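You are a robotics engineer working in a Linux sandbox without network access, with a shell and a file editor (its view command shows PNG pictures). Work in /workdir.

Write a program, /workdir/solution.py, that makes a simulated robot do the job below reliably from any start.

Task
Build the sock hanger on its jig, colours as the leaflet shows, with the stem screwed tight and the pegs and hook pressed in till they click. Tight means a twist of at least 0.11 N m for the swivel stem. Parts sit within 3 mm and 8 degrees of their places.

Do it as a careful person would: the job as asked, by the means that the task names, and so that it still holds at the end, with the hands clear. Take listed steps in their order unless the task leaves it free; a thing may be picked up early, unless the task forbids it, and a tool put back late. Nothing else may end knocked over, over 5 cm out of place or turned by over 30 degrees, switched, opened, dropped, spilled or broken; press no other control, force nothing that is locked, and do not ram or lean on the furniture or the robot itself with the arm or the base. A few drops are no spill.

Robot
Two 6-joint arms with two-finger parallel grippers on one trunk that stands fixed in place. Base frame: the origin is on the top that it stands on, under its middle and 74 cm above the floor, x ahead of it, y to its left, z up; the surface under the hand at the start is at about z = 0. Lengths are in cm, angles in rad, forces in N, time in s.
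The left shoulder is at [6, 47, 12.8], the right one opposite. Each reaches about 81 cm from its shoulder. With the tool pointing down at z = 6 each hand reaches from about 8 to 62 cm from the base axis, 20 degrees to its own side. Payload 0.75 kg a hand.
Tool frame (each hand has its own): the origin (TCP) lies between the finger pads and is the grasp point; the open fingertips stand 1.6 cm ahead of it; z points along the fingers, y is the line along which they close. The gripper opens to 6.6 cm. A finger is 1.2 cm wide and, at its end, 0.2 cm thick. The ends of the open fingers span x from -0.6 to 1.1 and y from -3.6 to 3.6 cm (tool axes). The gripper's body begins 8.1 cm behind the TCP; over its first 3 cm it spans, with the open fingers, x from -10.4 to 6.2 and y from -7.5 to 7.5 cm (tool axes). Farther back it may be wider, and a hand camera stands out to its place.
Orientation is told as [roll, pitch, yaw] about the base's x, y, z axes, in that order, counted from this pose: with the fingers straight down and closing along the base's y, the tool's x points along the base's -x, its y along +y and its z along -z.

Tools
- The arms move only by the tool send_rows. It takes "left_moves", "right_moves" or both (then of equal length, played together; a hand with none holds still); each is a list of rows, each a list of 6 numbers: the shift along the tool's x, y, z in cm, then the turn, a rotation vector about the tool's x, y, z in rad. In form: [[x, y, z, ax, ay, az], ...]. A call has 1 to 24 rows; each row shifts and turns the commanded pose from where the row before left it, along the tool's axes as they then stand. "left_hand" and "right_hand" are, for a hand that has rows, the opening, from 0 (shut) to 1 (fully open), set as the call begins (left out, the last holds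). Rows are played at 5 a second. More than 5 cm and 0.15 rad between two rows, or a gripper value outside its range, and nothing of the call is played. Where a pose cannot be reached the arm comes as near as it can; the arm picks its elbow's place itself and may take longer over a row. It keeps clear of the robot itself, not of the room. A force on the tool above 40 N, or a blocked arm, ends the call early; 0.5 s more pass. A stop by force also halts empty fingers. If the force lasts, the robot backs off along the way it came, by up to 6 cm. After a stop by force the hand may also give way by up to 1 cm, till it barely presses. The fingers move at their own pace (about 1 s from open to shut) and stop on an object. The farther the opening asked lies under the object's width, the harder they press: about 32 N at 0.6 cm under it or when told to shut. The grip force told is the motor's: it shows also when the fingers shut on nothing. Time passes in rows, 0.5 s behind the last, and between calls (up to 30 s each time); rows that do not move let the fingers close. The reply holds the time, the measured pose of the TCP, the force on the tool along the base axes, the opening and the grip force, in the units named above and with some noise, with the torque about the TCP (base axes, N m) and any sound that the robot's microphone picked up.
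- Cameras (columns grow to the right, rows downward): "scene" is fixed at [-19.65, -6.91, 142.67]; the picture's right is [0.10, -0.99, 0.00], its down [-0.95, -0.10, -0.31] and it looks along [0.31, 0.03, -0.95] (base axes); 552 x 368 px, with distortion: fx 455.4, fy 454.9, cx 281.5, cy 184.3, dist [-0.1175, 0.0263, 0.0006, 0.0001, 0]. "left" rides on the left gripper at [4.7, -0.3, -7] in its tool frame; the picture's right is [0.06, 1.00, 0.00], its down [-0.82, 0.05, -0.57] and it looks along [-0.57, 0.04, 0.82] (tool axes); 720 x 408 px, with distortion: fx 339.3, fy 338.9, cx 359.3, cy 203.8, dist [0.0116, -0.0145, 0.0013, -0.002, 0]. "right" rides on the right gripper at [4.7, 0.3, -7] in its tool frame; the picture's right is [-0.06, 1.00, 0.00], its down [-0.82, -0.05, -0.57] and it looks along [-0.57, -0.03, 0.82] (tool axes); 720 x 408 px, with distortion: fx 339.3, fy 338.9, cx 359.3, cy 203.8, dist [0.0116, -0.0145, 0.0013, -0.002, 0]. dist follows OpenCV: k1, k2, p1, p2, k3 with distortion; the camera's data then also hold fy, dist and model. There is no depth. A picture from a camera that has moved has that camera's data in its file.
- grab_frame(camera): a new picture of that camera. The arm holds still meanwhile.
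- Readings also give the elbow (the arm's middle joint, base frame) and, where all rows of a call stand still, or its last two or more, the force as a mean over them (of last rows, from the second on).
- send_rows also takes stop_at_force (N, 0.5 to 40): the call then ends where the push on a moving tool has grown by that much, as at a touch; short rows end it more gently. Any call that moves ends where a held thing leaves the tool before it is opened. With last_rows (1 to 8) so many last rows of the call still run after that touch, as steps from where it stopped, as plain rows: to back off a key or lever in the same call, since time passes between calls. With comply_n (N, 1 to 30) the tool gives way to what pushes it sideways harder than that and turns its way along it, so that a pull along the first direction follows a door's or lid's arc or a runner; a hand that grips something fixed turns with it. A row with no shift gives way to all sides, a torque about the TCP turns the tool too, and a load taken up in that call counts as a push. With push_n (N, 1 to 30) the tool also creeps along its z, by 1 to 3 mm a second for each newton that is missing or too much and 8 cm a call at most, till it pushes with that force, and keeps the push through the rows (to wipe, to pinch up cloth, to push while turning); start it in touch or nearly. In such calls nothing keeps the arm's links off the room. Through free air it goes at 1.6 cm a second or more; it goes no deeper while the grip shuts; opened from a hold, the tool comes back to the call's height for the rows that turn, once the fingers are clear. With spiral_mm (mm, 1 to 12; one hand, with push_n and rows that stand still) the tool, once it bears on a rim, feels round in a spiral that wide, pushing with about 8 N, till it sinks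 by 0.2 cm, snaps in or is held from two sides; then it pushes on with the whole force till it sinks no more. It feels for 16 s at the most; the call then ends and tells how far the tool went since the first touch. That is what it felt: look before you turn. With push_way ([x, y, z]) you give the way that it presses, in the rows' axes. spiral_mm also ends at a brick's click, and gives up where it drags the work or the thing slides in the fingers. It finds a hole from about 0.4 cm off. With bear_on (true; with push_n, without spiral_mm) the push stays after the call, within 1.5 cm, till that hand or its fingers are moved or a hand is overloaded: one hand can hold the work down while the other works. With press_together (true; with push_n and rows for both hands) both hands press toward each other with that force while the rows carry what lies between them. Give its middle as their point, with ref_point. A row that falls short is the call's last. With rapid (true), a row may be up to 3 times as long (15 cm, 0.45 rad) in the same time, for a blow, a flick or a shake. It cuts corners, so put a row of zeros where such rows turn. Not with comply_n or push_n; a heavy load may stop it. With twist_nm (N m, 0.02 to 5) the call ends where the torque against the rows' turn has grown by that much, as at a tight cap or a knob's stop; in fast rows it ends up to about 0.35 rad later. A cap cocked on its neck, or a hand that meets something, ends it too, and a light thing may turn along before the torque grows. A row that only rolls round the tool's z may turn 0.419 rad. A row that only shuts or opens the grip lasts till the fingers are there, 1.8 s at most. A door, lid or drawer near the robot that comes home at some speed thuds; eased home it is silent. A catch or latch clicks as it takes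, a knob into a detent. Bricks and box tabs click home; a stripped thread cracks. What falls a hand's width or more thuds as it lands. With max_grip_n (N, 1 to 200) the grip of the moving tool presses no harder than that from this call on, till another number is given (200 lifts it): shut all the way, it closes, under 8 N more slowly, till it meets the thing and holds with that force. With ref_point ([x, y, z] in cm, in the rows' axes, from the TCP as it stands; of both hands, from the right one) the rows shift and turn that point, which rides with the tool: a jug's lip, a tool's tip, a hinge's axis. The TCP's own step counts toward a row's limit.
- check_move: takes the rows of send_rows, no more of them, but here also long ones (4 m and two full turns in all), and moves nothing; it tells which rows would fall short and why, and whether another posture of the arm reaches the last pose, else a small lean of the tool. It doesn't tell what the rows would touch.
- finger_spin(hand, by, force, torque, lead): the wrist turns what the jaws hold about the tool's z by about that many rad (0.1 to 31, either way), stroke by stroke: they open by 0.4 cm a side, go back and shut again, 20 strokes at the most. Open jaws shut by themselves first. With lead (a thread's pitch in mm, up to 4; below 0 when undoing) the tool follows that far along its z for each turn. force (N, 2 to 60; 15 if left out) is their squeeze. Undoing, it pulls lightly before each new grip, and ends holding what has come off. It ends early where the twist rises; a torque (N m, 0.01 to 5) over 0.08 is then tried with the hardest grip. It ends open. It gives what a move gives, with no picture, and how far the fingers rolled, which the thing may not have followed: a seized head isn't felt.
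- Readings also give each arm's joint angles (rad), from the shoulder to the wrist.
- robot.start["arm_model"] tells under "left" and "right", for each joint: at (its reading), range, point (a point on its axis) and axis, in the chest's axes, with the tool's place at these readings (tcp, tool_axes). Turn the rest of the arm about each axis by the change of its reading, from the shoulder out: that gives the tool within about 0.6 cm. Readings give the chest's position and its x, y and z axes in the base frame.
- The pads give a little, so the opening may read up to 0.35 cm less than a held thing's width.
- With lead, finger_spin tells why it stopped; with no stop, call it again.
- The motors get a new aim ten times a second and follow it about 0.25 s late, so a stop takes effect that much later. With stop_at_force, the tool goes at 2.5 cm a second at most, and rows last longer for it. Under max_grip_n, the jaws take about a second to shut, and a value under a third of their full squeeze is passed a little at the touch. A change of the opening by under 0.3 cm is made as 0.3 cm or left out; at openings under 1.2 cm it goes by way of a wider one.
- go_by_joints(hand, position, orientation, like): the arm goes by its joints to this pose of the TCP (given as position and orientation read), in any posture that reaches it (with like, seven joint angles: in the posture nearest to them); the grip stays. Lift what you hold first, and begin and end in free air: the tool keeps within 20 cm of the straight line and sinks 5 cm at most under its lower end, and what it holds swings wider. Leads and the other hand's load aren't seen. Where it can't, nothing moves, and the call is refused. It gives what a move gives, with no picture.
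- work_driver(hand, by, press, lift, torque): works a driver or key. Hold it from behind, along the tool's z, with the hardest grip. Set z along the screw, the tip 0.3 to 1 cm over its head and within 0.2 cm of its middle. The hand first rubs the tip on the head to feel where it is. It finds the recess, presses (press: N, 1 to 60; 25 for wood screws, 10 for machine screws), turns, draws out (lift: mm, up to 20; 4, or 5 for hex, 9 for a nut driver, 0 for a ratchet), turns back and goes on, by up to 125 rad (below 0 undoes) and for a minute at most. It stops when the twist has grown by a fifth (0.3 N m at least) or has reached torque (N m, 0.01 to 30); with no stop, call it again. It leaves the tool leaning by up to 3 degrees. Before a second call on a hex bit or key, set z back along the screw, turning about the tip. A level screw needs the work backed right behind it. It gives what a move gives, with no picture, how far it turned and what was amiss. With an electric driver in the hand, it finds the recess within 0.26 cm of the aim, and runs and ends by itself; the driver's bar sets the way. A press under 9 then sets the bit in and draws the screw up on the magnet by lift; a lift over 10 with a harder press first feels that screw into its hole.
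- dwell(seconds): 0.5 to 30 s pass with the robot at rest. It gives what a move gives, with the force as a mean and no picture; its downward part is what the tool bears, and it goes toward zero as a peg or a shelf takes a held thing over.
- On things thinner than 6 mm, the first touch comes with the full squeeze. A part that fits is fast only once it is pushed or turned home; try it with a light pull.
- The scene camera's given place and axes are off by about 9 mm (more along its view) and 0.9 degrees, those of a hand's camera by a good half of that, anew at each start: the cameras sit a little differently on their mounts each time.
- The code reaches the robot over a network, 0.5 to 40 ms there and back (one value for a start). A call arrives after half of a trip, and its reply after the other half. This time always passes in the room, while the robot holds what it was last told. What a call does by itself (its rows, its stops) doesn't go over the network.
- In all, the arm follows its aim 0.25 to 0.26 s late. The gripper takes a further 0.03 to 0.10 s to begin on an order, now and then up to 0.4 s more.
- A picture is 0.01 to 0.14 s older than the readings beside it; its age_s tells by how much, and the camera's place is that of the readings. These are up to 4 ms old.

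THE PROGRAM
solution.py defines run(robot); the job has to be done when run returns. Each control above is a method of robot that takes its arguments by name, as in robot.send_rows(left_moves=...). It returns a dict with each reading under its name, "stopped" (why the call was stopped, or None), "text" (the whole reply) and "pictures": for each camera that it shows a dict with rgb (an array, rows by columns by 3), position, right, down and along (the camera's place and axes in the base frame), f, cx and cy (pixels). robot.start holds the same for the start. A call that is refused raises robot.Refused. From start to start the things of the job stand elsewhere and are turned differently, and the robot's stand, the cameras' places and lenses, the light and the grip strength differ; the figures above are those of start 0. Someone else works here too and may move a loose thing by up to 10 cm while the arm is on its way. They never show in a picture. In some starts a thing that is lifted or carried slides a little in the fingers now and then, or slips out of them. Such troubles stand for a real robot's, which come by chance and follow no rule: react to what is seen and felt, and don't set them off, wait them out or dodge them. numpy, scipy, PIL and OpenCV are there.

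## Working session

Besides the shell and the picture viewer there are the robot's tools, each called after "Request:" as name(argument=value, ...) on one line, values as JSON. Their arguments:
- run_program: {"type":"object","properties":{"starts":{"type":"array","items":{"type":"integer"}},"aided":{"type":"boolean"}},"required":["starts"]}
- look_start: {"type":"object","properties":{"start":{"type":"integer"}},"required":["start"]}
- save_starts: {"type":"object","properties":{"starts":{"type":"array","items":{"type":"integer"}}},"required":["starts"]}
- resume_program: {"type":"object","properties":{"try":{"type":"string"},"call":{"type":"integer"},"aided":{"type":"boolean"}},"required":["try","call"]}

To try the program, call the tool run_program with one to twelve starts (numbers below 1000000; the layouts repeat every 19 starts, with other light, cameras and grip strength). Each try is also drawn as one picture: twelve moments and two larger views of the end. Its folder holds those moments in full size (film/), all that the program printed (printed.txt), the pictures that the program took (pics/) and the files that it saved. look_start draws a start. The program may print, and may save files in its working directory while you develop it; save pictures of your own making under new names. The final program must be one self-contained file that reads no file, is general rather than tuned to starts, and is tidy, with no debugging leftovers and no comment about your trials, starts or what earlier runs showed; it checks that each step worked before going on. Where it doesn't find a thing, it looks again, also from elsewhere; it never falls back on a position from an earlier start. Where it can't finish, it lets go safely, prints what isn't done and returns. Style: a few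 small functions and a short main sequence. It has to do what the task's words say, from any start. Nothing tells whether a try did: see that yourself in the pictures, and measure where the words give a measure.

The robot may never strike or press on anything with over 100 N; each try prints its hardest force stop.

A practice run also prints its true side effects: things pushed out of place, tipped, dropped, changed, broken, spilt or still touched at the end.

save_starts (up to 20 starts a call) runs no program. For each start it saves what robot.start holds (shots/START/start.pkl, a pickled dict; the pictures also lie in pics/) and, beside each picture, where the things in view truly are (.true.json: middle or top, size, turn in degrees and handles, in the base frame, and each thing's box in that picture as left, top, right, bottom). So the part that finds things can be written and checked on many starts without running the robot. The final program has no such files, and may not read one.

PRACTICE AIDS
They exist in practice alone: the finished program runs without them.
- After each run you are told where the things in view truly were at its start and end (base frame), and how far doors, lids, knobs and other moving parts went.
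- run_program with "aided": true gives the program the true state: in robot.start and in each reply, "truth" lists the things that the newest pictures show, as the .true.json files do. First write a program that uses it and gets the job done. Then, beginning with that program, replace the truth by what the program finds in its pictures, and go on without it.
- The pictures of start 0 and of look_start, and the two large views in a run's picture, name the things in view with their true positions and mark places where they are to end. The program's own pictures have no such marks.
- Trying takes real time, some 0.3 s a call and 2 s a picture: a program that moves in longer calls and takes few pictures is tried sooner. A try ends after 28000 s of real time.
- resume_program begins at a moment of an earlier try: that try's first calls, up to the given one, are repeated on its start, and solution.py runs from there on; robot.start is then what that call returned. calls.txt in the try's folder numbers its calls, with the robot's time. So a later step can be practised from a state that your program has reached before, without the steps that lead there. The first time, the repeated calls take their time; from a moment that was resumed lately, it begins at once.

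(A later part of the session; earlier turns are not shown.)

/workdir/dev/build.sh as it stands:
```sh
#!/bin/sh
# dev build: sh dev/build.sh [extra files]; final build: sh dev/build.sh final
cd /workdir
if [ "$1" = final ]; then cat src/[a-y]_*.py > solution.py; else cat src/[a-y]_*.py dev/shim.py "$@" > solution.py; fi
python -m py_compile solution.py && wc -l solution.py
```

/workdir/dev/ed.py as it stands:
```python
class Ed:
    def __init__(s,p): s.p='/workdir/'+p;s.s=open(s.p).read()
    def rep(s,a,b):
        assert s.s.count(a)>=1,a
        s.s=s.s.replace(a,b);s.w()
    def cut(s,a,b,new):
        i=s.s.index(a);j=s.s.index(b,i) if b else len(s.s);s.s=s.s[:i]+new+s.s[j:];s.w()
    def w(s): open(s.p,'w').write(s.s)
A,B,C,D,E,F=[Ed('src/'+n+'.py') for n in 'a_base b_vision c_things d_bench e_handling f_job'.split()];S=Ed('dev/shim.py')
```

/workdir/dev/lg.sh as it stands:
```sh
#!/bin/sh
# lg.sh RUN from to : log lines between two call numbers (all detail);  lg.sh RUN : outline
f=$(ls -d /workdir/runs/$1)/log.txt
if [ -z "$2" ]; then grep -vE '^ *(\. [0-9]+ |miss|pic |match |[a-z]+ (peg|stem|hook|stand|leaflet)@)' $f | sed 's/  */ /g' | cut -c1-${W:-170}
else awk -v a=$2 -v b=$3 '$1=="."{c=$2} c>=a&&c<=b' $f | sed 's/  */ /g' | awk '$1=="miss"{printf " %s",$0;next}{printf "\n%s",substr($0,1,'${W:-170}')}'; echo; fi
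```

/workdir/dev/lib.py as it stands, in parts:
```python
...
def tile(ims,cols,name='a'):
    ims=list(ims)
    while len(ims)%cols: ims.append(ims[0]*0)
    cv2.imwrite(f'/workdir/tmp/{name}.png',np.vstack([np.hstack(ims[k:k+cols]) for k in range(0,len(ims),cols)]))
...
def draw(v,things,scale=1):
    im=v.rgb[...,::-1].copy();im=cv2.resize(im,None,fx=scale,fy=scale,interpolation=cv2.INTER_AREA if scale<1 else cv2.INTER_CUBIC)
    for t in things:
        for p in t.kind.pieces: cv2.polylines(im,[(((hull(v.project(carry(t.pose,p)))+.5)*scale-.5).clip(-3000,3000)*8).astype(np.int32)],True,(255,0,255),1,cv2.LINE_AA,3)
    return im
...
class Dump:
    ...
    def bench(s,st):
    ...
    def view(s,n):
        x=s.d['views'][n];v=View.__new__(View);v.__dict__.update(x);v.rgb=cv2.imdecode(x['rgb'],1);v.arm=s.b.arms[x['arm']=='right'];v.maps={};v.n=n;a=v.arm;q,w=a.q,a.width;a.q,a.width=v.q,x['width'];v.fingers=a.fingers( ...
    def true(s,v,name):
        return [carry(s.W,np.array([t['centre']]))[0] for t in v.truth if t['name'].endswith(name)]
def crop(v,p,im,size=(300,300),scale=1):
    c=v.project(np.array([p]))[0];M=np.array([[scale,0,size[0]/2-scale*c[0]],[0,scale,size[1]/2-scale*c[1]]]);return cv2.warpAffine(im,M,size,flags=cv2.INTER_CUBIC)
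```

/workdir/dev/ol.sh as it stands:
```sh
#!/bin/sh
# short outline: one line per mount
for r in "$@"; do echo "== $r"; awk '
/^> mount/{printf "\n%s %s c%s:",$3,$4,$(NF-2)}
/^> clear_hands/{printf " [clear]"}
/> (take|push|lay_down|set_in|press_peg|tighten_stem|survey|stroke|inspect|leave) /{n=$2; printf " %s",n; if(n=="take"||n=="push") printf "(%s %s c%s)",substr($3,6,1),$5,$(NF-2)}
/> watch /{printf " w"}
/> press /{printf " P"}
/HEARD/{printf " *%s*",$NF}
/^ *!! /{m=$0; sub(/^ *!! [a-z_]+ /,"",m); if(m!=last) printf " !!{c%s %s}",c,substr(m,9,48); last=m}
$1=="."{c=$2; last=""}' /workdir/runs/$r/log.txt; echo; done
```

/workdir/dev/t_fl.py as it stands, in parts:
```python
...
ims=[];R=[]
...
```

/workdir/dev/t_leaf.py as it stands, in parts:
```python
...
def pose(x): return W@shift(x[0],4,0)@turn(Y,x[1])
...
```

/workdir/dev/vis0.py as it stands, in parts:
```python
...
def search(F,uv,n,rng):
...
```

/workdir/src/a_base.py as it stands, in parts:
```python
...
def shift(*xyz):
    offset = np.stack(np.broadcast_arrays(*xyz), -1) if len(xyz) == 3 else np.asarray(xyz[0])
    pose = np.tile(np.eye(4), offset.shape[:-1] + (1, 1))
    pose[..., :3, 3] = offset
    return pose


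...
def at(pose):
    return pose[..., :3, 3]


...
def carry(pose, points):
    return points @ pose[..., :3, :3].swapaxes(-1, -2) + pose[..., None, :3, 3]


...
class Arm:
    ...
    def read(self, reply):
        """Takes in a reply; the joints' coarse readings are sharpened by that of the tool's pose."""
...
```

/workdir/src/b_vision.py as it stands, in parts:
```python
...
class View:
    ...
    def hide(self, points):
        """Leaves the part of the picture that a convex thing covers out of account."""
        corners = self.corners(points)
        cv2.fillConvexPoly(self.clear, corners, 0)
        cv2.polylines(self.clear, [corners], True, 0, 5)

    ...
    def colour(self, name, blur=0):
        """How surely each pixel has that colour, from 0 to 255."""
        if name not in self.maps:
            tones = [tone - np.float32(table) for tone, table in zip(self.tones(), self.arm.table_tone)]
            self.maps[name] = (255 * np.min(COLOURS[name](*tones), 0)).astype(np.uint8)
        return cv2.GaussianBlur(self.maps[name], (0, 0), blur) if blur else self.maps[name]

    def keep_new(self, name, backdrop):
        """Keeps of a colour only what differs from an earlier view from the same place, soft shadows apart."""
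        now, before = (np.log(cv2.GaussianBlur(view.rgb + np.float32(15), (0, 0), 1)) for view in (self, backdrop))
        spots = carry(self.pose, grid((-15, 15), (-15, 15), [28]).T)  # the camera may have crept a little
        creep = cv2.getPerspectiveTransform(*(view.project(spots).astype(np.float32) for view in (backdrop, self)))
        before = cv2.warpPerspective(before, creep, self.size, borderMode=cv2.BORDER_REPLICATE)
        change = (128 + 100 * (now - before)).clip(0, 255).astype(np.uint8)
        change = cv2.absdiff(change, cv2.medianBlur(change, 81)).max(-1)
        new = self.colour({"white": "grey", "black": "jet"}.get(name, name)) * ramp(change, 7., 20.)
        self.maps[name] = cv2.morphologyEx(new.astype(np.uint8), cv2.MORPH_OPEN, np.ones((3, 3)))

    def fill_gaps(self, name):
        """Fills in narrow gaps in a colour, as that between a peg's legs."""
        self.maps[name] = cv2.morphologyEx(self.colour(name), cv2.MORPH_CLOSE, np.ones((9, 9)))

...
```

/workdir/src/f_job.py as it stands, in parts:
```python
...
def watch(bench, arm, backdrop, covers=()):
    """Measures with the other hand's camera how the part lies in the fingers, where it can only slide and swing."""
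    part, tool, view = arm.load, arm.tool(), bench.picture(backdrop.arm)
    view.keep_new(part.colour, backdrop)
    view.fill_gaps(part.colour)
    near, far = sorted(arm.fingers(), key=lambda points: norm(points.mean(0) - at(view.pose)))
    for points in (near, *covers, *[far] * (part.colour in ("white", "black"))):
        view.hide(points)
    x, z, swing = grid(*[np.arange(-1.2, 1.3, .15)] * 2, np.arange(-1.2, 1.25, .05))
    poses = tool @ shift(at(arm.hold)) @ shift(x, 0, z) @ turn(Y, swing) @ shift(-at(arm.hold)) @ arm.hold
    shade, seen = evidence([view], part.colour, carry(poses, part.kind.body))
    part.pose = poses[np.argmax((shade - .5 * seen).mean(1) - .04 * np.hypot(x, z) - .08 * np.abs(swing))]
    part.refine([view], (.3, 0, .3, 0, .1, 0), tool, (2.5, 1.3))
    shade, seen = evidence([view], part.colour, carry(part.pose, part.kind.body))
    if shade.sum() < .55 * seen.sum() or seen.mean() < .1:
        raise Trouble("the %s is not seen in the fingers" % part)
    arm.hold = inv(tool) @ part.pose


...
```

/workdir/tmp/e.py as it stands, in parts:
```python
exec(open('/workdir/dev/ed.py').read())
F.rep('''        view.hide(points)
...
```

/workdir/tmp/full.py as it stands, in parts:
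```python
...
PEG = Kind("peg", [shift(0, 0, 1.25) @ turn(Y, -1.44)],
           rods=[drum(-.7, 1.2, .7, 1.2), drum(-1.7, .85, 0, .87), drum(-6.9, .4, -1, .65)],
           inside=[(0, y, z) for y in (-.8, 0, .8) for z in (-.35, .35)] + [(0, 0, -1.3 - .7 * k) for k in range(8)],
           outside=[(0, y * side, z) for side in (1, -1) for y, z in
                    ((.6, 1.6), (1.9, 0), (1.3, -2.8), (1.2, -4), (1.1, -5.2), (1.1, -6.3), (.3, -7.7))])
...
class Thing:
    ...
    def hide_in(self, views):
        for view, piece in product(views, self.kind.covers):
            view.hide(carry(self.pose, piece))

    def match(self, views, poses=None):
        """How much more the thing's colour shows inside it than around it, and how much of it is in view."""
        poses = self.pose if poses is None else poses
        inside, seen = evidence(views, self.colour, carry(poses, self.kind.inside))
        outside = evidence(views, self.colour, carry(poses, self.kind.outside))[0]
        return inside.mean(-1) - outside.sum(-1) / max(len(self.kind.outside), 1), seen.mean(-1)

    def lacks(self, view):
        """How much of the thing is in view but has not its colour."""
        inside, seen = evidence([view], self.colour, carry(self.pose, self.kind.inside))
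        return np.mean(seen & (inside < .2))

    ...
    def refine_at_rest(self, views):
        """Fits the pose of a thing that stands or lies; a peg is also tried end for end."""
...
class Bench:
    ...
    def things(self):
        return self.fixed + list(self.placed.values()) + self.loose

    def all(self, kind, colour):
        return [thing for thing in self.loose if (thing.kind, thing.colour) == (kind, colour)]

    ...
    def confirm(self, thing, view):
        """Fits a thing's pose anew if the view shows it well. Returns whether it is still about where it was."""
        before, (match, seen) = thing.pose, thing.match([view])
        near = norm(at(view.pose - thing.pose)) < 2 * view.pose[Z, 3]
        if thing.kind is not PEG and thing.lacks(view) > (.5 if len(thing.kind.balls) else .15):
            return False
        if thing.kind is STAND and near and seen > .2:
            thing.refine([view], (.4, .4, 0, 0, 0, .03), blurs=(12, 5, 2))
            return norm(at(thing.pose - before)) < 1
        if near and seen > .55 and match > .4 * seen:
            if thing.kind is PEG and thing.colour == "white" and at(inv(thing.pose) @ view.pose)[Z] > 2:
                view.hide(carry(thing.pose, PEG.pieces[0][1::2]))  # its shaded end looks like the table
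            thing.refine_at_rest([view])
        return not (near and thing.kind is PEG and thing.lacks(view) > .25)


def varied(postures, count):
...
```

```bash
cd /workdir; export OMP_NUM_THREADS=1; grep -n "white peg@\[ *6.3" runs/053_start83/log.txt | head -3 | cut -c1-200; cat > dev/t_ph.py <<'E'
exec(open('/workdir/dev/lib.py').read())
D_=Dump('053_start83');ims=[]
for n,ev in ((67,95),(68,97)):
    b=D_.bench(ev);v=D_.view(n);ims.append(draw(v,b.loose));c=v.colour('white')*v.clear
    ims.append(np.dstack([c,c,(1-v.clear)*90+c]).astype(np.uint8))
    for t in b.all(PEG,'white'): print(n,at(t.pose),t.match([v]),t.lacks(v))
tile(ims,2)
E
python dev/t_ph.py; grep -n "< check\|< survey" runs/053_start83/log.txt | head -24 | cut -c1-80 | tr '\n' ' '
```

```text
562:  > plan_pick  [white peg@[ 42.69 -36.44   1.25][0.97 0.21 0.13] white peg@[27.61 37.82  1.25][0.74 0.66 0.13] white peg@[ 28.35 -37.03   1.25][-0.45 -0.88  0.13] white peg@[47.    0.8   1.25][-0.
569:  > plan_pick  [white peg@[ 42.69 -36.44   1.25][0.97 0.21 0.13] white peg@[27.62 37.83  1.25][0.74 0.66 0.13] white peg@[ 28.35 -37.03   1.25][-0.45 -0.88  0.13] white peg@[47.    0.8   1.25][-0.
638:  > plan_pick  [white peg@[ 42.69 -36.44   1.25][0.97 0.21 0.13] white peg@[ 28.35 -37.03   1.25][-0.45 -0.88  0.13] white peg@[47.    0.8   1.25][-0.21 -0.97  0.13] white peg@[  6.31 -29.81   1.2
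67 [ 42.69 -36.44   1.25] (np.float64(0.9837535014005603), np.float64(1.0)) 0.0
67 [ 28.35 -37.03   1.25] (np.float64(0.5184873949579831), np.float64(0.5714285714285714)) 0.0
67 [47.    0.8   1.25] (np.float64(0.0), np.float64(0.0)) 0.0
67 [  6.31 -29.81   1.25] (np.float64(0.0), np.float64(0.0)) 0.0
67 [ 30.96 -43.88   1.25] (np.float64(-0.0002801120448179279), np.float64(0.6428571428571429)) 0.6428571428571429
68 [ 42.73 -36.39   1.25] (np.float64(0.0), np.float64(0.0)) 0.0
68 [ 28.32 -37.12   1.25] (np.float64(0.0), np.float64(0.0)) 0.0
68 [47.    0.8   1.25] (np.float64(0.0), np.float64(0.0)) 0.0
68 [  6.31 -29.81   1.25] (np.float64(0.10896358543417364), np.float64(0.7142857142857143)) 0.0
100:< survey   130:  < check  [4, 4, 4] cpu 1.0 202:  < check  [3, 4, 4] cpu 0.3 242:  < check  [3, 4, 4] cpu 0.2 314:  < check  [2, 4, 4] cpu 0.2 361:  < check  [2, 4, 4] cpu 0.2 446:  < check  [1, 5, 4] cpu 0.7 482:  < check  [1, 6, 4] cpu 0.4 568:  < check  [0, 6, 4] cpu 0.2 643:  < check  [0, 4, 4] cpu 0.3 649:  < check  [0, 4, 4] cpu 0.2 729: < survey   748:  < check  [0, 4, 4] cpu 0.6 830:  < check  [0, 4, 4] cpu 0.3 836:  < check  [0, 3, 4] cpu 0.1 920:  < check  [0, 2, 4] cpu 0.2 960:  < check  [0, 2, 4] cpu 0.2 1045:  < check  [0, 1, 4] cpu 0.2 1123:  < check  [0, 1, 3] cpu 0.8 1206:  < check  [0, 1, 2] cpu 0.2 1233:   < check  [0, 1, 2] cpu 0.4 1235:   < check  [0, 1, 2] cpu 0.3 1241:  < check  [0, 1, 2] cpu 0.2 1278:  < check  [0, 1, 2] cpu 0.3 
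```

View /workdir/tmp/a.png

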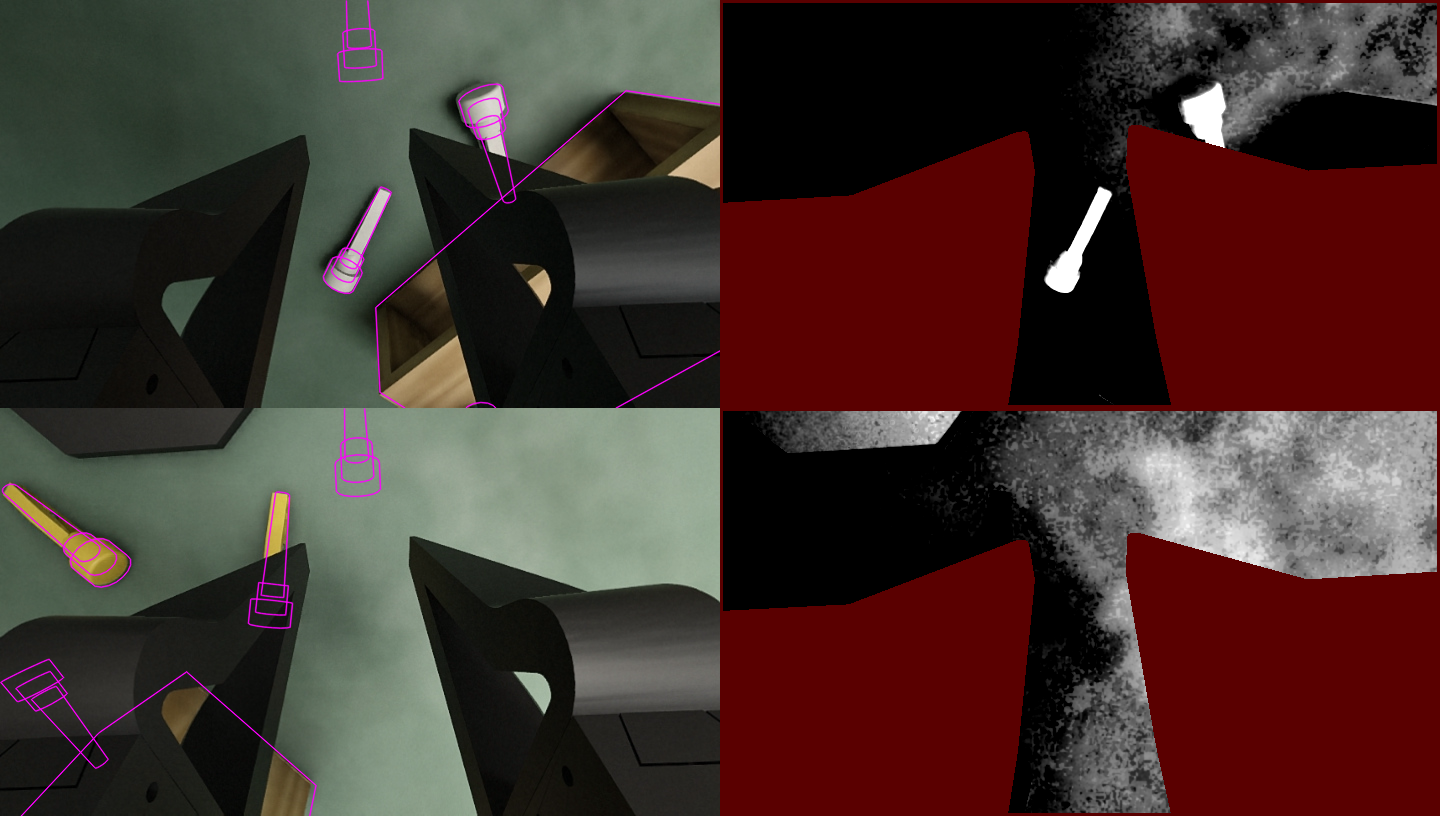

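```bash
cd /workdir; export OMP_NUM_THREADS=1; cat > dev/t_cf.py <<'E'
exec(open('/workdir/dev/lib.py').read())
import re,os
R=[]
for run in sorted(glob.glob('/workdir/runs/053*')):
    run=os.path.basename(run);D_=Dump(run)
    for m in open(f'/workdir/runs/{run}/log.txt'):
        if '> check' not in m: continue
        n=int(re.search(r'view(\d+)',m)[1]);ev=int(m.split()[-1]);b=D_.bench(ev);v=D_.view(n);T=D_.true(v,'peg')
        for t in b.things():
            if t.kind is PEG and t in b.loose:
                ok=b.confirm(t,v);mt,seen=t.match([v]);near=norm(at(v.pose-t.pose))<2*v.pose[Z,3]
                if ok and near and seen>.55:
                    c=at(t.pose@shift(0,0,-3.1));d=min([norm(x-c) for x in T]+[99]);R.append((mt/seen,seen,d,run,n,t.colour))
                if not ok: continue
            t.hide_in([v])
R.sort();print(len(R))
for r in R[:22]: print('%.2f seen %.2f off %.1f'%r[:3],*r[3:])
print('far',[('%.2f %.2f %.1f'%r[:3],*r[3:]) for r in R if r[2]>1])
E
python dev/t_cf.py
```

```text
372
0.15 seen 0.71 off 8.8 053_start83 68 white
0.19 seen 0.64 off 13.5 053_start83 105 white
0.32 seen 1.00 off 0.3 053_start88 94 yellow
0.62 seen 0.79 off 0.3 053_start85 52 white
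0.66 seen 0.93 off 0.2 053_start83 116 yellow
0.71 seen 1.00 off 0.3 053_start93 78 yellow
0.78 seen 0.64 off 0.1 053_start78 118 yellow
0.78 seen 1.00 off 0.3 053_start81 82 yellow
0.79 seen 1.00 off 0.3 053_start81 81 yellow
0.79 seen 0.71 off 0.1 053_start92 82 white
0.80 seen 0.57 off 0.2 053_start89 77 white
0.80 seen 0.71 off 0.2 053_start89 62 yellow
0.82 seen 0.57 off 0.2 053_start76 54 yellow
0.83 seen 0.93 off 0.2 053_start83 100 white
0.83 seen 0.86 off 0.3 053_start93 186 yellow
0.83 seen 0.71 off 0.3 053_start78 114 yellow
0.83 seen 0.86 off 0.1 053_start78 73 white
0.84 seen 0.86 off 0.2 053_start92 133 white
0.85 seen 1.00 off 0.4 053_start78 101 white
0.85 seen 1.00 off 0.1 053_start76 77 yellow
0.85 seen 1.00 off 0.2 053_start92 90 white
0.85 seen 0.71 off 0.2 053_start78 109 yellow
far [('0.15 0.71 8.8', '053_start83', 68, 'white'), ('0.19 0.64 13.5', '053_start83', 105, 'white')]
```

```bash
cd /workdir; W=170 sh dev/lg.sh 053_start88 549 558 | grep -v "^ \. "; W=170 sh dev/lg.sh 053_start85 296 313| grep -v "^ \. "; sh dev/ol.sh 053_start90 | cut -c1-260; cat dev/t_moved.py; OMP_NUM_THREADS=1 python dev/t_moved.py 053_start90
```

```text
 < come_near view121 cpu 0.6
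 > watch left view121 call 549 ev 134
 pic 122 right call 550 [ 39.45 -23.78 21.95]
 < watch white peg@[47.51 -5.32 16.9 ][ 0.05 -0.07 1. ] hold [-0.07 0. 1.13] [-0.82 -0. -0.58] TRUE-EST [ 0.06 -0.24 -0.11] tilt 2/5 cpu 0.2
 > watch left view121 [arr] call 557 ev 135
 pic 123 right call 558 [ 39.45 -23.7 21.85]
 !! watch Trouble('the white peg is not seen in the fingers')

 < fetch left cpu 1.0
 > set_in left white peg(11.5,0.0) call 298 ev 79
 > come_near left white peg(11.5,0.0) call 298 ev 80
 pic 63 right call 301 [ 35.8 -22.26 23.3 ]
 < come_near view63 cpu 0.6
 > watch left view63 call 302 ev 81
 pic 64 right call 303 [ 35.8 -22.26 23.23]
 < watch white peg@[47.31 -5.06 16.68][ 0.04 -0.09 1. ] hold [0.15 0. 0.93] [-0.97 0. -0.25] TRUE-EST [ 0.03 -0.25 -0.2 ] tilt 4/6 cpu 0.1
 > watch left view63 [arr] call 310 ev 82
 pic 65 right call 311 [ 35.79 -22.23 23.13]
 < watch white peg@[47.35 -4.45 12.8 ][ 0.33 -0.84 0.44] hold [ 1.66 -0. 0.35] [-0.65 0. 0.76] TRUE-EST [ 1.54 -3.65 -0.53] tilt 2/64 cpu 0.1
 > come_near left white peg(11.5,0.0) call 312 ev 83
 !! come_near Trouble('the white peg cannot be brought to its seat as it is held')
 !! set_in Trouble('the white peg cannot be brought to its seat as it is held')
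!! mount Trouble('the white peg cannot be brought to its seat as it is held')
> clear_hands call 312 ev 84
 > lay_down left call 313 ev 85
== 053_start90
 survey
red peg(4.2,4.2) c142: take(l 0.54 c149) set_in w w leave press_peg P *snap*
red peg(-4.2,4.2) c182: take(l 0.66 c185) set_in w w leave press_peg P *snap*
red peg(-4.2,-4.2) c217: take(r 0.80 c221) lay_down take(r 0.80 c238) set_in w w leave press_peg P *snap*
red peg(4.2,-4.2) c275: take(r 0.32 c282) set_in w w leave press_peg P *snap*
white peg(11.5,0.0) c317: take(r 0.32 c321) set_in w w leave press_peg P *snap*
white peg(0.0,11.5) c360: take(l 0.80 c363) lay_down take(l 0.80 c381) set_in w w leave press_peg P *snap*
white peg(-11.5,0.0) c408: take(l 0.80 c412) lay_down take(l 0.80 c429) set_in w w leave press_peg P *snap*
white peg(-0.0,-11.5) c459: take(r 0.63 c464) lay_down take(r 0.80 c482) set_in w w leave press_peg P *snap*
yellow peg(8.1,8.1) c514: take(r 0.80 c518) set_in w w leave press_peg P *snap*
yellow peg(-8.1,8.1) c551: take(l 0.80 c555) lay_down take(l 0.80 c571) set_in w w leave press_peg P *snap*
yellow peg(-8.1,-8.1) c602: push(r 0.80 c608) take(r 0.80 c625) lay_down take(r 0.80 c642) set_in w w leave press_peg P *snap*
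yellow peg(8.1,-8.1) c673: push(l 0.80 c678) take(l 0.40 c697) lay_down take(l 0.80 c716) set_in w w leave press_peg P *snap*
black stem(0.0,0.0) c750: take(l 0.80 c754) set_in w w leave tighten_stem stroke stroke stroke stroke inspect
blue hook(0.0,0.0) c823: take(r 0.80 c826) set_in w w leave P *snap* leave [clear]
# when did things move (aided runs): t_moved.py RUN..
exec(open('/workdir/dev/lib.py').read())
for run in sys.argv[1:]:
    d=pickle.load(open(f'/workdir/runs/{run}/dump.pkl','rb'));last={};print('==',run)
    for n,v in enumerate(d['views']):
        for t in v['truth']:
            if t['name'] in('hanging peg',): continue
            k=(t['name'],t['centre'][1]>t.get('mid',0) if 'stand' in t['name'] else 0);c=np.array(t['centre'])
            if k in last and norm(last[k][0]-c)>.25 and (c[2]<11 or 'swivel' not in t['name']) : print('  ',t['name'],last[k][0],'->',c,'calls',last[k][1],v['call'])
            last[k]=(c,v['call'])
== 053_start90
   peg stand [ 31.6 -21.    4.3] -> [ 31.6 -20.7   4.3] calls 220 237
   peg stand [ 31.6 -20.7   4.3] -> [ 32.1 -21.2   4.3] calls 281 306
   peg stand [ 32.1 -21.2   4.3] -> [ 32.1 -20.6   4.3] calls 320 428
   peg stand [ 32.1 -20.6   4.3] -> [ 31.7 -20.7   4.3] calls 463 481
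```

```bash
cd /workdir; export OMP_NUM_THREADS=1; cat dev/t_w5.py; cat > dev/t_wv.py <<'E'
exec(open('/workdir/dev/lib.py').read())
ims=[]
for run,nb,ns in (('053_start85',63,(64,65)),('053_start88',121,(122,123))):
    D_=Dump(run);bk=D_.view(nb);p=np.array([47.4,-5,11.5])
    ims.append(crop(bk,p,bk.rgb[...,::-1].copy(),(330,400),2))
    for n in ns:
        v=D_.view(n);ims.append(crop(v,p,v.rgb[...,::-1].copy(),(330,400),2));v.keep_new('white',bk);v.fill_gaps('white');c=v.colour('white')
        ims.append(crop(v,p,np.dstack([c,c,c]),(330,400),2))
tile(ims,5)
E
python dev/t_wv.py
```

```text
# statistics of watch over dumped runs: t_w5.py RUN...   (first looks use the dumped hold; later looks the replayed one)
exec(open('/workdir/dev/lib.py').read())
import os
if os.environ.get('P'): exec(open(os.environ['P']).read())
MID={'peg':-3.1,'stem':-.6,'hook':3.2};R=[];ims=[]
for run in sys.argv[1:]:
    D_=Dump(run);prev=None
    for e,E_ in enumerate(D_.ev):
        if E_['name']=='set_in': nom=None;seat=E_['args'][2]
        if E_['name']!='watch': continue
        b=D_.bench(e);arm=[x for x in b.arms if x.load][0];v=D_.view(E_['view']);back=D_.view(int(E_['args'][2][4:]));p=arm.load
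        second=D_.ev[e-1]['name']=='watch'
        if nom is None: nom=arm.hold.copy();fresh=True
        elif not (second and fresh): fresh=False;arm.hold=prev if second else nom
        else: arm.hold=prev
        if os.environ.get('C') and p.colour not in os.environ['C']: prev=arm.hold;continue
        x,y=map(float,seat[seat.index('(')+1:-1].split(','));S_=Seat(p.kind,p.colour,x,y)
        b.picture=lambda arm:v;c0=at(arm.tool()@arm.hold@shift(0,0,MID[p.kind.name]))
        eye=at(seat_pose(b,S_,np.repeat([6.5,RING_TOP],8))@turn(Z,np.tile(AROUND,2))@shift(1.4,0,0))
        try: watch(b,arm,back,[eye]*(second and p.kind is PEG));ok=1
        except Trouble as t: ok=0
        prev=arm.hold
        c=at(p.pose@shift(0,0,MID[p.kind.name]));T=[t for t in v.truth if t['name'].endswith(p.kind.name)]
        if not T: continue
        t=min(T,key=lambda t:norm(carry(D_.W,np.array([t['centre']]))[0]-c));tc=carry(D_.W,np.array([t['centre']]))[0]
        if norm(tc-c)>5: print('no truth',run,e);continue
        d=tc-c;tx=unit(np.cross(arm.tool()[:3,1],UP));tilt=np.degrees(np.arccos(p.pose[2,2].clip(-1,1)))
        R.append((p.colour,second,fresh,ok,d@tx,d@arm.tool()[:3,1],d[2],tilt-t['tilt'],(tc-c0)@tx,(tc-c0)[2],run,e))
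        if not ok or abs(d@tx)>.25 or abs(d[2])>float(os.environ.get('Z',.45)) or abs(tilt-t['tilt'])>5:
            c=at(p.pose@shift(0,0,-3 if p.kind is PEG else 0));sc=1.5
            im=crop(v,c,draw(v,[p]),(250,250),sc);m=np.dstack([v.maps[p.colour]*v.clear]*3);m[v.clear==0]=(90,0,0);m=crop(v,c,m,(250,250),sc)
            cv2.putText(im,'%s %d ok%d x%.1f z%.1f t%d/%.0f'%(run[9:],e,ok,d@tx,d[2],t['tilt'],tilt),(3,14),0,.45,(0,0,255));ims.append(np.hstack([im,m]))
for col in ('red','yellow','white','black','blue'):
    for second in (0,1):
        A_=np.array([r[3:10] for r in R if r[0]==col and r[1]==second],float)
        if len(A_): print('%-7s %d n%3d fail %d mean'%(col,second,len(A_),(A_[:,0]==0).sum()),A_[:,1:5].mean(0),'sd',A_[:,1:5].std(0),'max',np.abs(A_[:,1:5]).max(0))
A_=np.array([r[8:10] for r in R if r[2] and not r[1]]);print('true - planned hold at first look (x,z): pct',np.percentile(A_,[0,5,25,50,75,95,100],axis=0).T)
print(len(ims),'odd');ims and tile(ims[:15],3)
```

View /workdir/tmp/a.png

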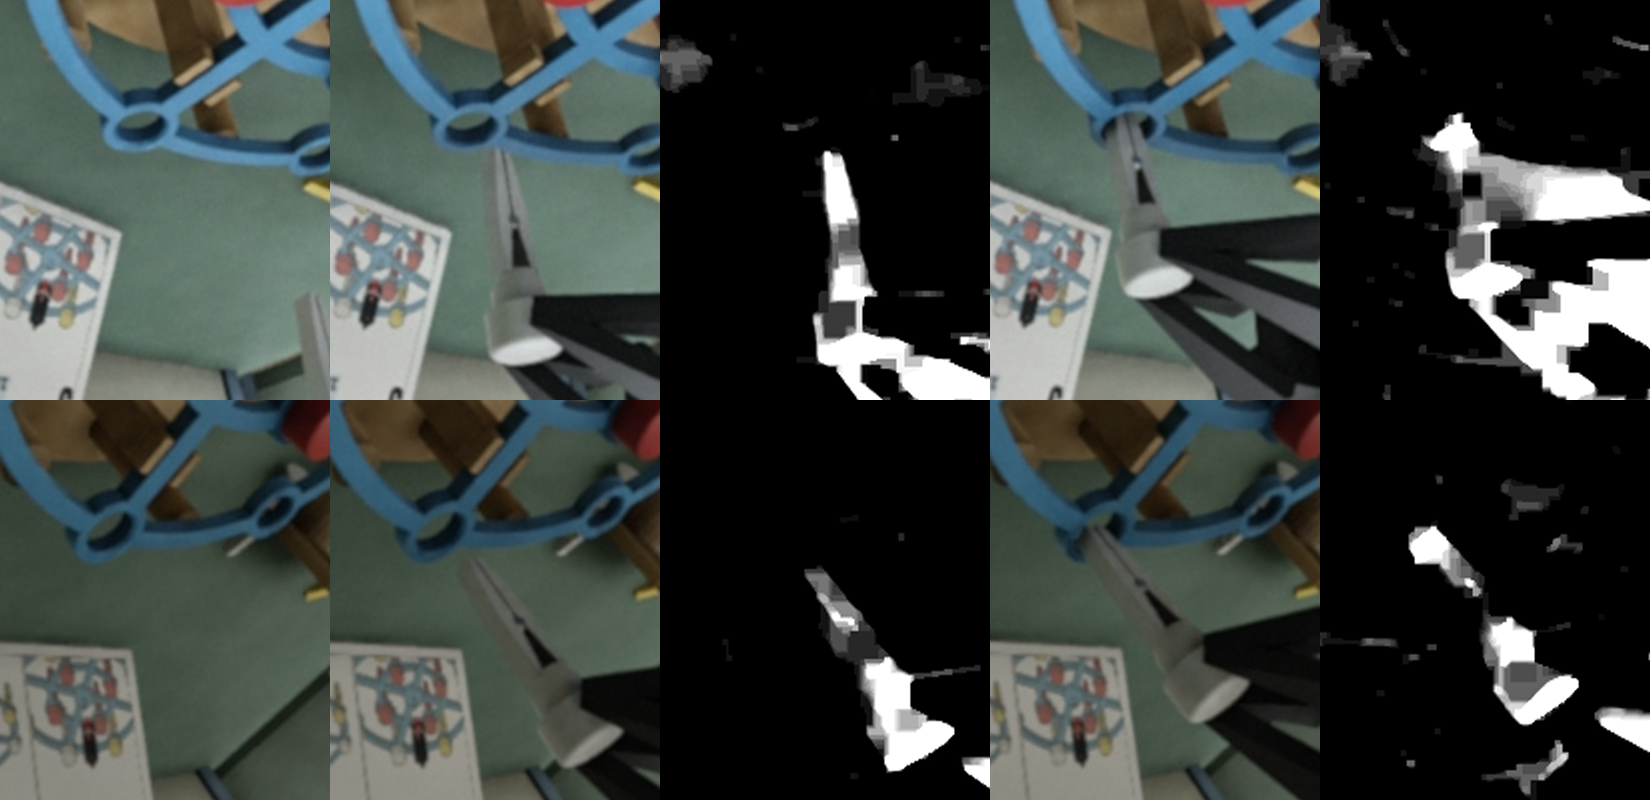

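```bash
cd /workdir; export OMP_NUM_THREADS=1; R=$(cd runs; ls -d 053*); C=white,black python dev/t_w5.py $R 2>&1 | tail -8; cp src/b_vision.py tmp/b_old.py; cp src/f_job.py tmp/f_old.py; python - <<'E'
exec(open('dev/ed.py').read())
B.rep('''        change = cv2.absdiff(change, cv2.medianBlur(change, 81)).max(-1)''','''        shadows = np.where(self.clear[..., None], change, np.median(change, (0, 1)).astype(np.uint8))
        change = cv2.absdiff(change, cv2.medianBlur(shadows, 81)).max(-1)''')
F.rep('''    view.keep_new(part.colour, backdrop)
    view.fill_gaps(part.colour)
    near, far''','''    near, far''')
F.rep('''        view.hide(points)
    x, z, swing''','''        view.hide(points)
    view.keep_new(part.colour, backdrop)
    view.fill_gaps(part.colour)
    x, z, swing''')
E
C=white,black python dev/t_w5.py $R 2>&1 | tail -8
```

```text
white   0 n 52 fail 1 mean [ 0.03 -0.   -0.12  0.09] sd [0.11 0.09 0.16 1.  ] max [0.5  0.19 0.55 3.27]
white   1 n 52 fail 0 mean [ 0.07  0.   -0.05  1.87] sd [0.55 0.08 0.21 8.72] max [ 3.93  0.28  0.65 61.43]
black   0 n 12 fail 0 mean [0.09 0.02 0.03 1.46] sd [0.05 0.09 0.09 1.33] max [0.18 0.15 0.21 4.46]
black   1 n 12 fail 0 mean [ 0.07  0.02 -0.02  0.26] sd [0.05 0.07 0.1  0.92] max [0.16 0.11 0.17 2.25]
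true - planned hold at first look (x,z): pct [[-0.3  -0.21 -0.04  0.01  0.12  0.22  0.37]
 [-0.21 -0.17 -0.06  0.02  0.13  0.25  0.31]]
11 odd
white   0 n 52 fail 1 mean [ 0.03 -0.   -0.12  0.09] sd [0.11 0.09 0.16 1.01] max [0.5  0.19 0.55 3.28]
white   1 n 52 fail 0 mean [-0.    0.   -0.06  0.32] sd [0.09 0.08 0.22 1.3 ] max [0.26 0.28 0.79 4.12]
black   0 n 12 fail 0 mean [0.08 0.02 0.04 1.41] sd [0.05 0.09 0.09 1.28] max [0.18 0.15 0.21 4.41]
black   1 n 12 fail 0 mean [ 0.07  0.02 -0.02  0.3 ] sd [0.05 0.07 0.1  0.88] max [0.16 0.11 0.17 2.24]
true - planned hold at first look (x,z): pct [[-0.3  -0.21 -0.04  0.01  0.12  0.22  0.37]
 [-0.21 -0.17 -0.06  0.02  0.13  0.25  0.31]]
8 odd
```

```bash
cd /workdir; export OMP_NUM_THREADS=1; python - <<'E'
exec(open('dev/ed.py').read())
D.rep('''        if near and seen > .55 and match > .4 * seen:
            if thing.kind is PEG and thing.colour == "white" and at(inv(thing.pose) @ view.pose)[Z] > 2:
                view.hide(carry(thing.pose, PEG.pieces[0][1::2]))  # its shaded end looks like the table
            thing.refine_at_rest([view])
        return''','''        if near and seen > .55 and match > .4 * seen:
            if thing.kind is PEG and thing.colour == "white" and at(inv(thing.pose) @ view.pose)[Z] > 2:
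                view.hide(carry(thing.pose, PEG.pieces[0][1::2]))  # its shaded end looks like the table
            thing.refine_at_rest([view])
        elif near and seen > .55 and match < .25 * seen and thing.colour == "white" and thing.kind is PEG:
            return False  # mere sheen on the table
        return''')
E
R=$(cd runs; ls -d 053*); C=red,yellow,blue python dev/t_w5.py $R 2>&1 | tail -10; W=180 sh dev/lg.sh 053_start90 219 238 | cut -c1-200
```

```text
red     0 n 48 fail 0 mean [ 0.05  0.01 -0.06  0.07] sd [0.06 0.06 0.07 0.6 ] max [0.15 0.18 0.29 1.42]
red     1 n 48 fail 0 mean [0.02 0.01 0.05 0.34] sd [0.07 0.06 0.09 0.84] max [0.16 0.15 0.23 1.85]
yellow  0 n 48 fail 0 mean [ 0.03 -0.   -0.01 -0.03] sd [0.06 0.07 0.09 0.65] max [0.18 0.21 0.33 1.73]
yellow  1 n 48 fail 0 mean [0.03 0.   0.07 0.38] sd [0.08 0.06 0.08 0.8 ] max [0.19 0.14 0.2  2.62]
blue    0 n 12 fail 0 mean [ 0.01 -0.    0.01  0.32] sd [0.06 0.04 0.04 0.29] max [0.11 0.08 0.07 0.82]
blue    1 n 12 fail 0 mean [ 0.    0.02  0.03 -0.16] sd [0.05 0.04 0.03 0.35] max [0.1  0.07 0.07 0.63]
true - planned hold at first look (x,z): pct [[-0.43 -0.27 -0.15 -0.04  0.07  0.22  0.74]
 [-0.4  -0.14 -0.    0.08  0.13  0.26  0.39]]
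0 odd

 . 219 373.5 r 13 [ 17.59 -28.34 11.56] F [2.0, 2.1, 0.5] Tz 0.04 w 3.29 0.0 q [-0.03 1.17 0.18] 
 pic 73 right call 220 [ 13.96 -31.95 18.4 ]
 > check view73 call 220 ev 38
 < check [2, 4, 4] cpu 0.2
 > plan_pick [red peg@[ 15.79 -30.06 1.25][-0.67 -0.73 0.13] red peg@[ 16.35 -16.01 1.25][ 0.96 -0.26 0.13]] call 220 ev 39
 < plan_pick [free Move(right room 0.80 score 0.96 w2.2 to [ 17.53 -28.17 1.84] z[ 0.01 0.01 -1. ] q[ 1.03 -0.39 2.34 -0.03 1.19 0.19] red peg@[ 15.79 -30.06 1.25][-0.67 -0.73 0.13
 . 221 375.0 r 2 [ 17.41 -28.31 11.77] F [0.7, -1.2, -2.0] Tz 0.0 w 2.2 0.1 q [-0.03 1.19 0.19] 
 > take Move(right room 0.80 score 0.96 w2.2 to [ 17.53 -28.17 1.84] z[ 0.01 0.01 -1. ] q[ 1.03 -0.39 2.34 -0.03 1.19 0.19] red peg@[ 15.79 -30.06 1.25][-0.67 -0.73 0.13]) call 221
 . 222 377.3 r 7 [ 17.53 -28.11 8.66] F [0.2, -0.9, 2.2] Tz 0.06 w 2.2 0.0 q [-0.03 1.06 0.19]   miss [0.03 0.1 0.32]
 . 223 379.1 r 6 [ 17.56 -28.11 5.87] F [-0.7, 0.7, 1.3] Tz -0.05 w 2.2 0.0 q [-0.03 0.94 0.19]   miss [0.06 0.09 0.03]
 . 224 380.6 r 5 [ 17.6 -28.08 3.81] F [-0.3, 0.7, 1.5] Tz 0.01 w 2.2 0.1 q [-0.03 0.85 0.19]   miss [ 0.08 0.11 -0.03]
 . 225 382.1 r 5 [ 17.61 -28.12 1.88] F [1.0, 0.2, 1.4] Tz 0.0 w 2.2 0.0 q [-0.03 0.76 0.19]   miss [0.08 0.06 0.04]
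 . 226 383.3 r 2 [ 17.61 -28.15 1.84] F [0.2, 1.1, 2.1] Tz -0.07 w 1.3 33.0 q [-0.03 0.76 0.19] 
 > plan_lift right call 226 ev 41
 < plan_lift Move(right room 0.80 score 0.50 w1.3 to [ 13.37 -23.91 11.84] z[ 0. 0.01 -1. ] q[ 1.03 -0.15 2.53 -0.03 0.76 0.19] None) [-4.24 4.24 10. ] cpu 0.2
 . 227 386.3 r 9 [ 14.65 -25.28 3.64] F [0.3, 0.3, -2.8] Tz -0.04 w 0.81 33.0 q [-0.03 0.85 -0.06]   miss [ 0.01 -0.1 -0.2 ]
 . 228 388.3 r 7 [ 13.32 -23.92 6.3 ] F [1.4, 1.0, -1.9] Tz -0.05 w 0.81 32.8 q [-0.03 0.96 -0.17]   miss [-0.04 -0.02 -0.03]
 . 229 389.8 r 5 [ 13.16 -24.03 11.85] F [-1.4, -0.4, -2.8] Tz 0.0 w 0.81 33.0 q [-0.02 1.18 -0.19]   miss [-0.2 -0.12 0.01]
 > lay_down right call 229 ev 42
 . 230 395.2 r 23 [ 13.97 -25.78 11.96] F [1.0, 2.4, 1.0] Tz 0.06 w 0.81 33.4 q [-0.04 1.19 2. ] 
 . 231 399.5 r 16 [ 13.8 -25.72 3.59] F [0.4, -0.2, 1.7] Tz -0.04 w 0.81 33.1 q [-0.04 0.84 2.01]   miss [-0.02 0.1 0.15]
 . 232 401.0 r 5 [ 13.77 -25.82 1.91] F [0.6, 0.1, 1.3] Tz -0.03 w 0.81 33.0 q [-0.04 0.78 2.01]   miss [-0.05 0. -0.03]
 . 233 402.1 r 2 [ 13.77 -25.88 1.79] F [-0.1, 0.4, -0.3] Tz 0.0 w 3.32 0.1 q [-0.04 0.78 2.01] 
 . 234 404.2 r 8 [ 13.68 -25.85 11.78] F [0.5, 1.3, -2.3] Tz 0.03 w 3.32 0.0 q [-0.04 1.2 1.99]   miss [-0.14 -0.03 -0.16]
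 > plan_pick [red peg@[ 16.35 -16.01 1.25][ 0.96 -0.26 0.13] red peg@[ 11.94 -24.01 1.32][-0.7 0.7 0.13]] call 234 ev 43
 < plan_pick [take Move(right room 0.80 score 0.86 w3.3 to [ 11.6 -23.67 2.11] z[ 0.23 -0.22 -0.95] q[ 1.61 -0.09 2.11 -0.25 1.38 -0.7 ] red peg@[ 11.94 -24.01 1.32][-0.7 0.7 0.13]
 . 235 409.8 r 24 [ 18.9 -28.08 10.33] F [-0.6, -1.6, -0.6] Tz -0.04 w 3.32 0.1 q [-0.21 1.13 0.57] 
 . 236 413.7 r 17 [ 9.46 -21.43 11.5 ] F [0.1, -2.9, -0.7] Tz -0.02 w 3.32 0.0 q [-0.26 1.38 -0.69] 
 pic 74 right call 237 [ 11.03 -23.43 19.63]
 > check view74 call 237 ev 44
 < check [2, 4, 4] cpu 0.5
 > plan_pick [red peg@[ 16.53 -16.07 1.25][ 0.96 -0.24 0.13] red peg@[ 11.55 -23.61 1.32][-0.7 0.7 0.13]] call 237 ev 45
 < plan_pick [take Move(right room 0.80 score 0.97 w3.3 to [ 11.21 -23.28 2.11] z[ 0.22 -0.22 -0.95] q[ 1.62 -0.07 2.09 -0.25 1.39 -0.68] red peg@[ 11.55 -23.61 1.32][-0.7 0.7 0.13
 . 238 415.2 r 2 [ 8.94 -21.07 11.59] F [0.8, -1.7, 0.1] Tz 0.06 w 3.32 0.0 q [-0.24 1.38 -0.68] 
 > take Move(right room 0.80 score 0.97 w3.3 to [ 11.21 -23.28 2.11] z[ 0.22 -0.22 -0.95] q[ 1.62 -0.07 2.09 -0.25 1.39 -0.68] red peg@[ 11.55 -23.61 1.32][-0.7 0.7 0.13]) call 238
```

```bash
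cd /workdir; export OMP_NUM_THREADS=1; cat dev/t_map.py; grep -n "^ *> take" runs/053_start90/log.txt | sed 's/  */ /g' | cut -c1-220 | sed -n '3p;5p;6p;11p'
```

```text
# top-down map of the model at events: t_map.py RUN:ev[:x,y,halfsize] ...
exec(open('/workdir/dev/lib.py').read())
def topmap(b,c=(35,0),h=55,size=600,extra=()):
    im=np.full((size,size,3),(120,150,120),np.uint8);s=size/2/h
    px=lambda p:(np.c_[size/2-(p[:,1]-c[1])*s,size/2-(p[:,0]-c[0])*s]).astype(np.float32)
    for t in sorted(b.things(),key=lambda t:t.kind is PEG):
        for p in t.kind.pieces:
            q=hull(px(carry(t.pose,p))).astype(np.int32)
            if t.kind is PEG: cv2.fillConvexPoly(im,q,PAL[t.colour])
            cv2.polylines(im,[q],True,(0,0,0),1,cv2.LINE_AA)
    for P,col in extra:
        for u in px(P[:,:3]): cv2.circle(im,tuple(u.astype(int).tolist()),2,col,-1)
    return im
if __name__=='__main__' and 't_map' in sys.argv[0]:
    ims=[]
    for a in sys.argv[1:]:
        run,ev,*c=a.split(':');D_=Dump(run);b=D_.bench(int(ev));c=eval(c[0]) if c else (35,0,55)
        ims.append(topmap(b,c[:2],c[2]))
    tile(ims,2)
338: > take Move(right room 0.80 score 0.96 w2.2 to [ 17.53 -28.17 1.84] z[ 0.01 0.01 -1. ] q[ 1.03 -0.39 2.34 -0.03 1.19 0.19] red peg@[ 15.79 -30.06 1.25][-0.67 -0.73 0.13]) call 221 ev 40
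467: > take Move(right room 0.32 score 0.20 w3.3 to [ 16.89 -16.3 2.36] z[-0.17 0.21 -0.96] q[ 0.99 -0.13 2.13 0.27 1.09 1.05] red peg@[ 16.5 -16.01 1.25][ 0.96 -0.25 0.13]) call 282 ev 62
552: > take Move(right room 0.32 score 0.20 w3.3 to [ 37.54 -30.59 2.36] z[ 0.24 -0.12 -0.96] q[ 0.7 -0.06 2.05 -0.31 1.07 -1.19] white peg@[ 37.91 -30.91 1.25][-0.45 0.88 0.13]) call 321 ev 76
857: > take Move(right room 0.63 score 0.50 w2.2 to [ 45.29 -11.06 1.82] z[ 0.01 -0. -1. ] q[ 0.75 0.67 0.94 -0.03 1.54 -2.32] white peg@[ 40.76 -10.63 1.25][-0.99 0.09 0.13]) call 464 ev 130
```

```bash
cd /workdir; python - <<'E'
exec(open('dev/ed.py').read())
D.cut('''        if near and seen > .55 and match > .4 * seen:''','''        return not (near''','''        white_peg = thing.kind is PEG and thing.colour == "white"
        if white_peg and near and seen > .55 and match < .25 * seen:  # mere sheen on the table
            return False
        if near and seen > .55 and match > .4 * seen:
            if white_peg and at(inv(thing.pose) @ view.pose)[Z] > 2:
                view.hide(carry(thing.pose, PEG.pieces[0][1::2]))  # its shaded end looks like the table
            thing.refine_at_rest([view])
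''')
E
sh dev/build.sh; awk 'length>120' src/*.py; rm -rf tmp/src_054; cp -r src tmp/src_054; df -h /workdir | tail -1; du -sh runs
```

```text
1693 solution.py
/dev/vda        252G   11G   71G  14% /
9.3G	runs
```

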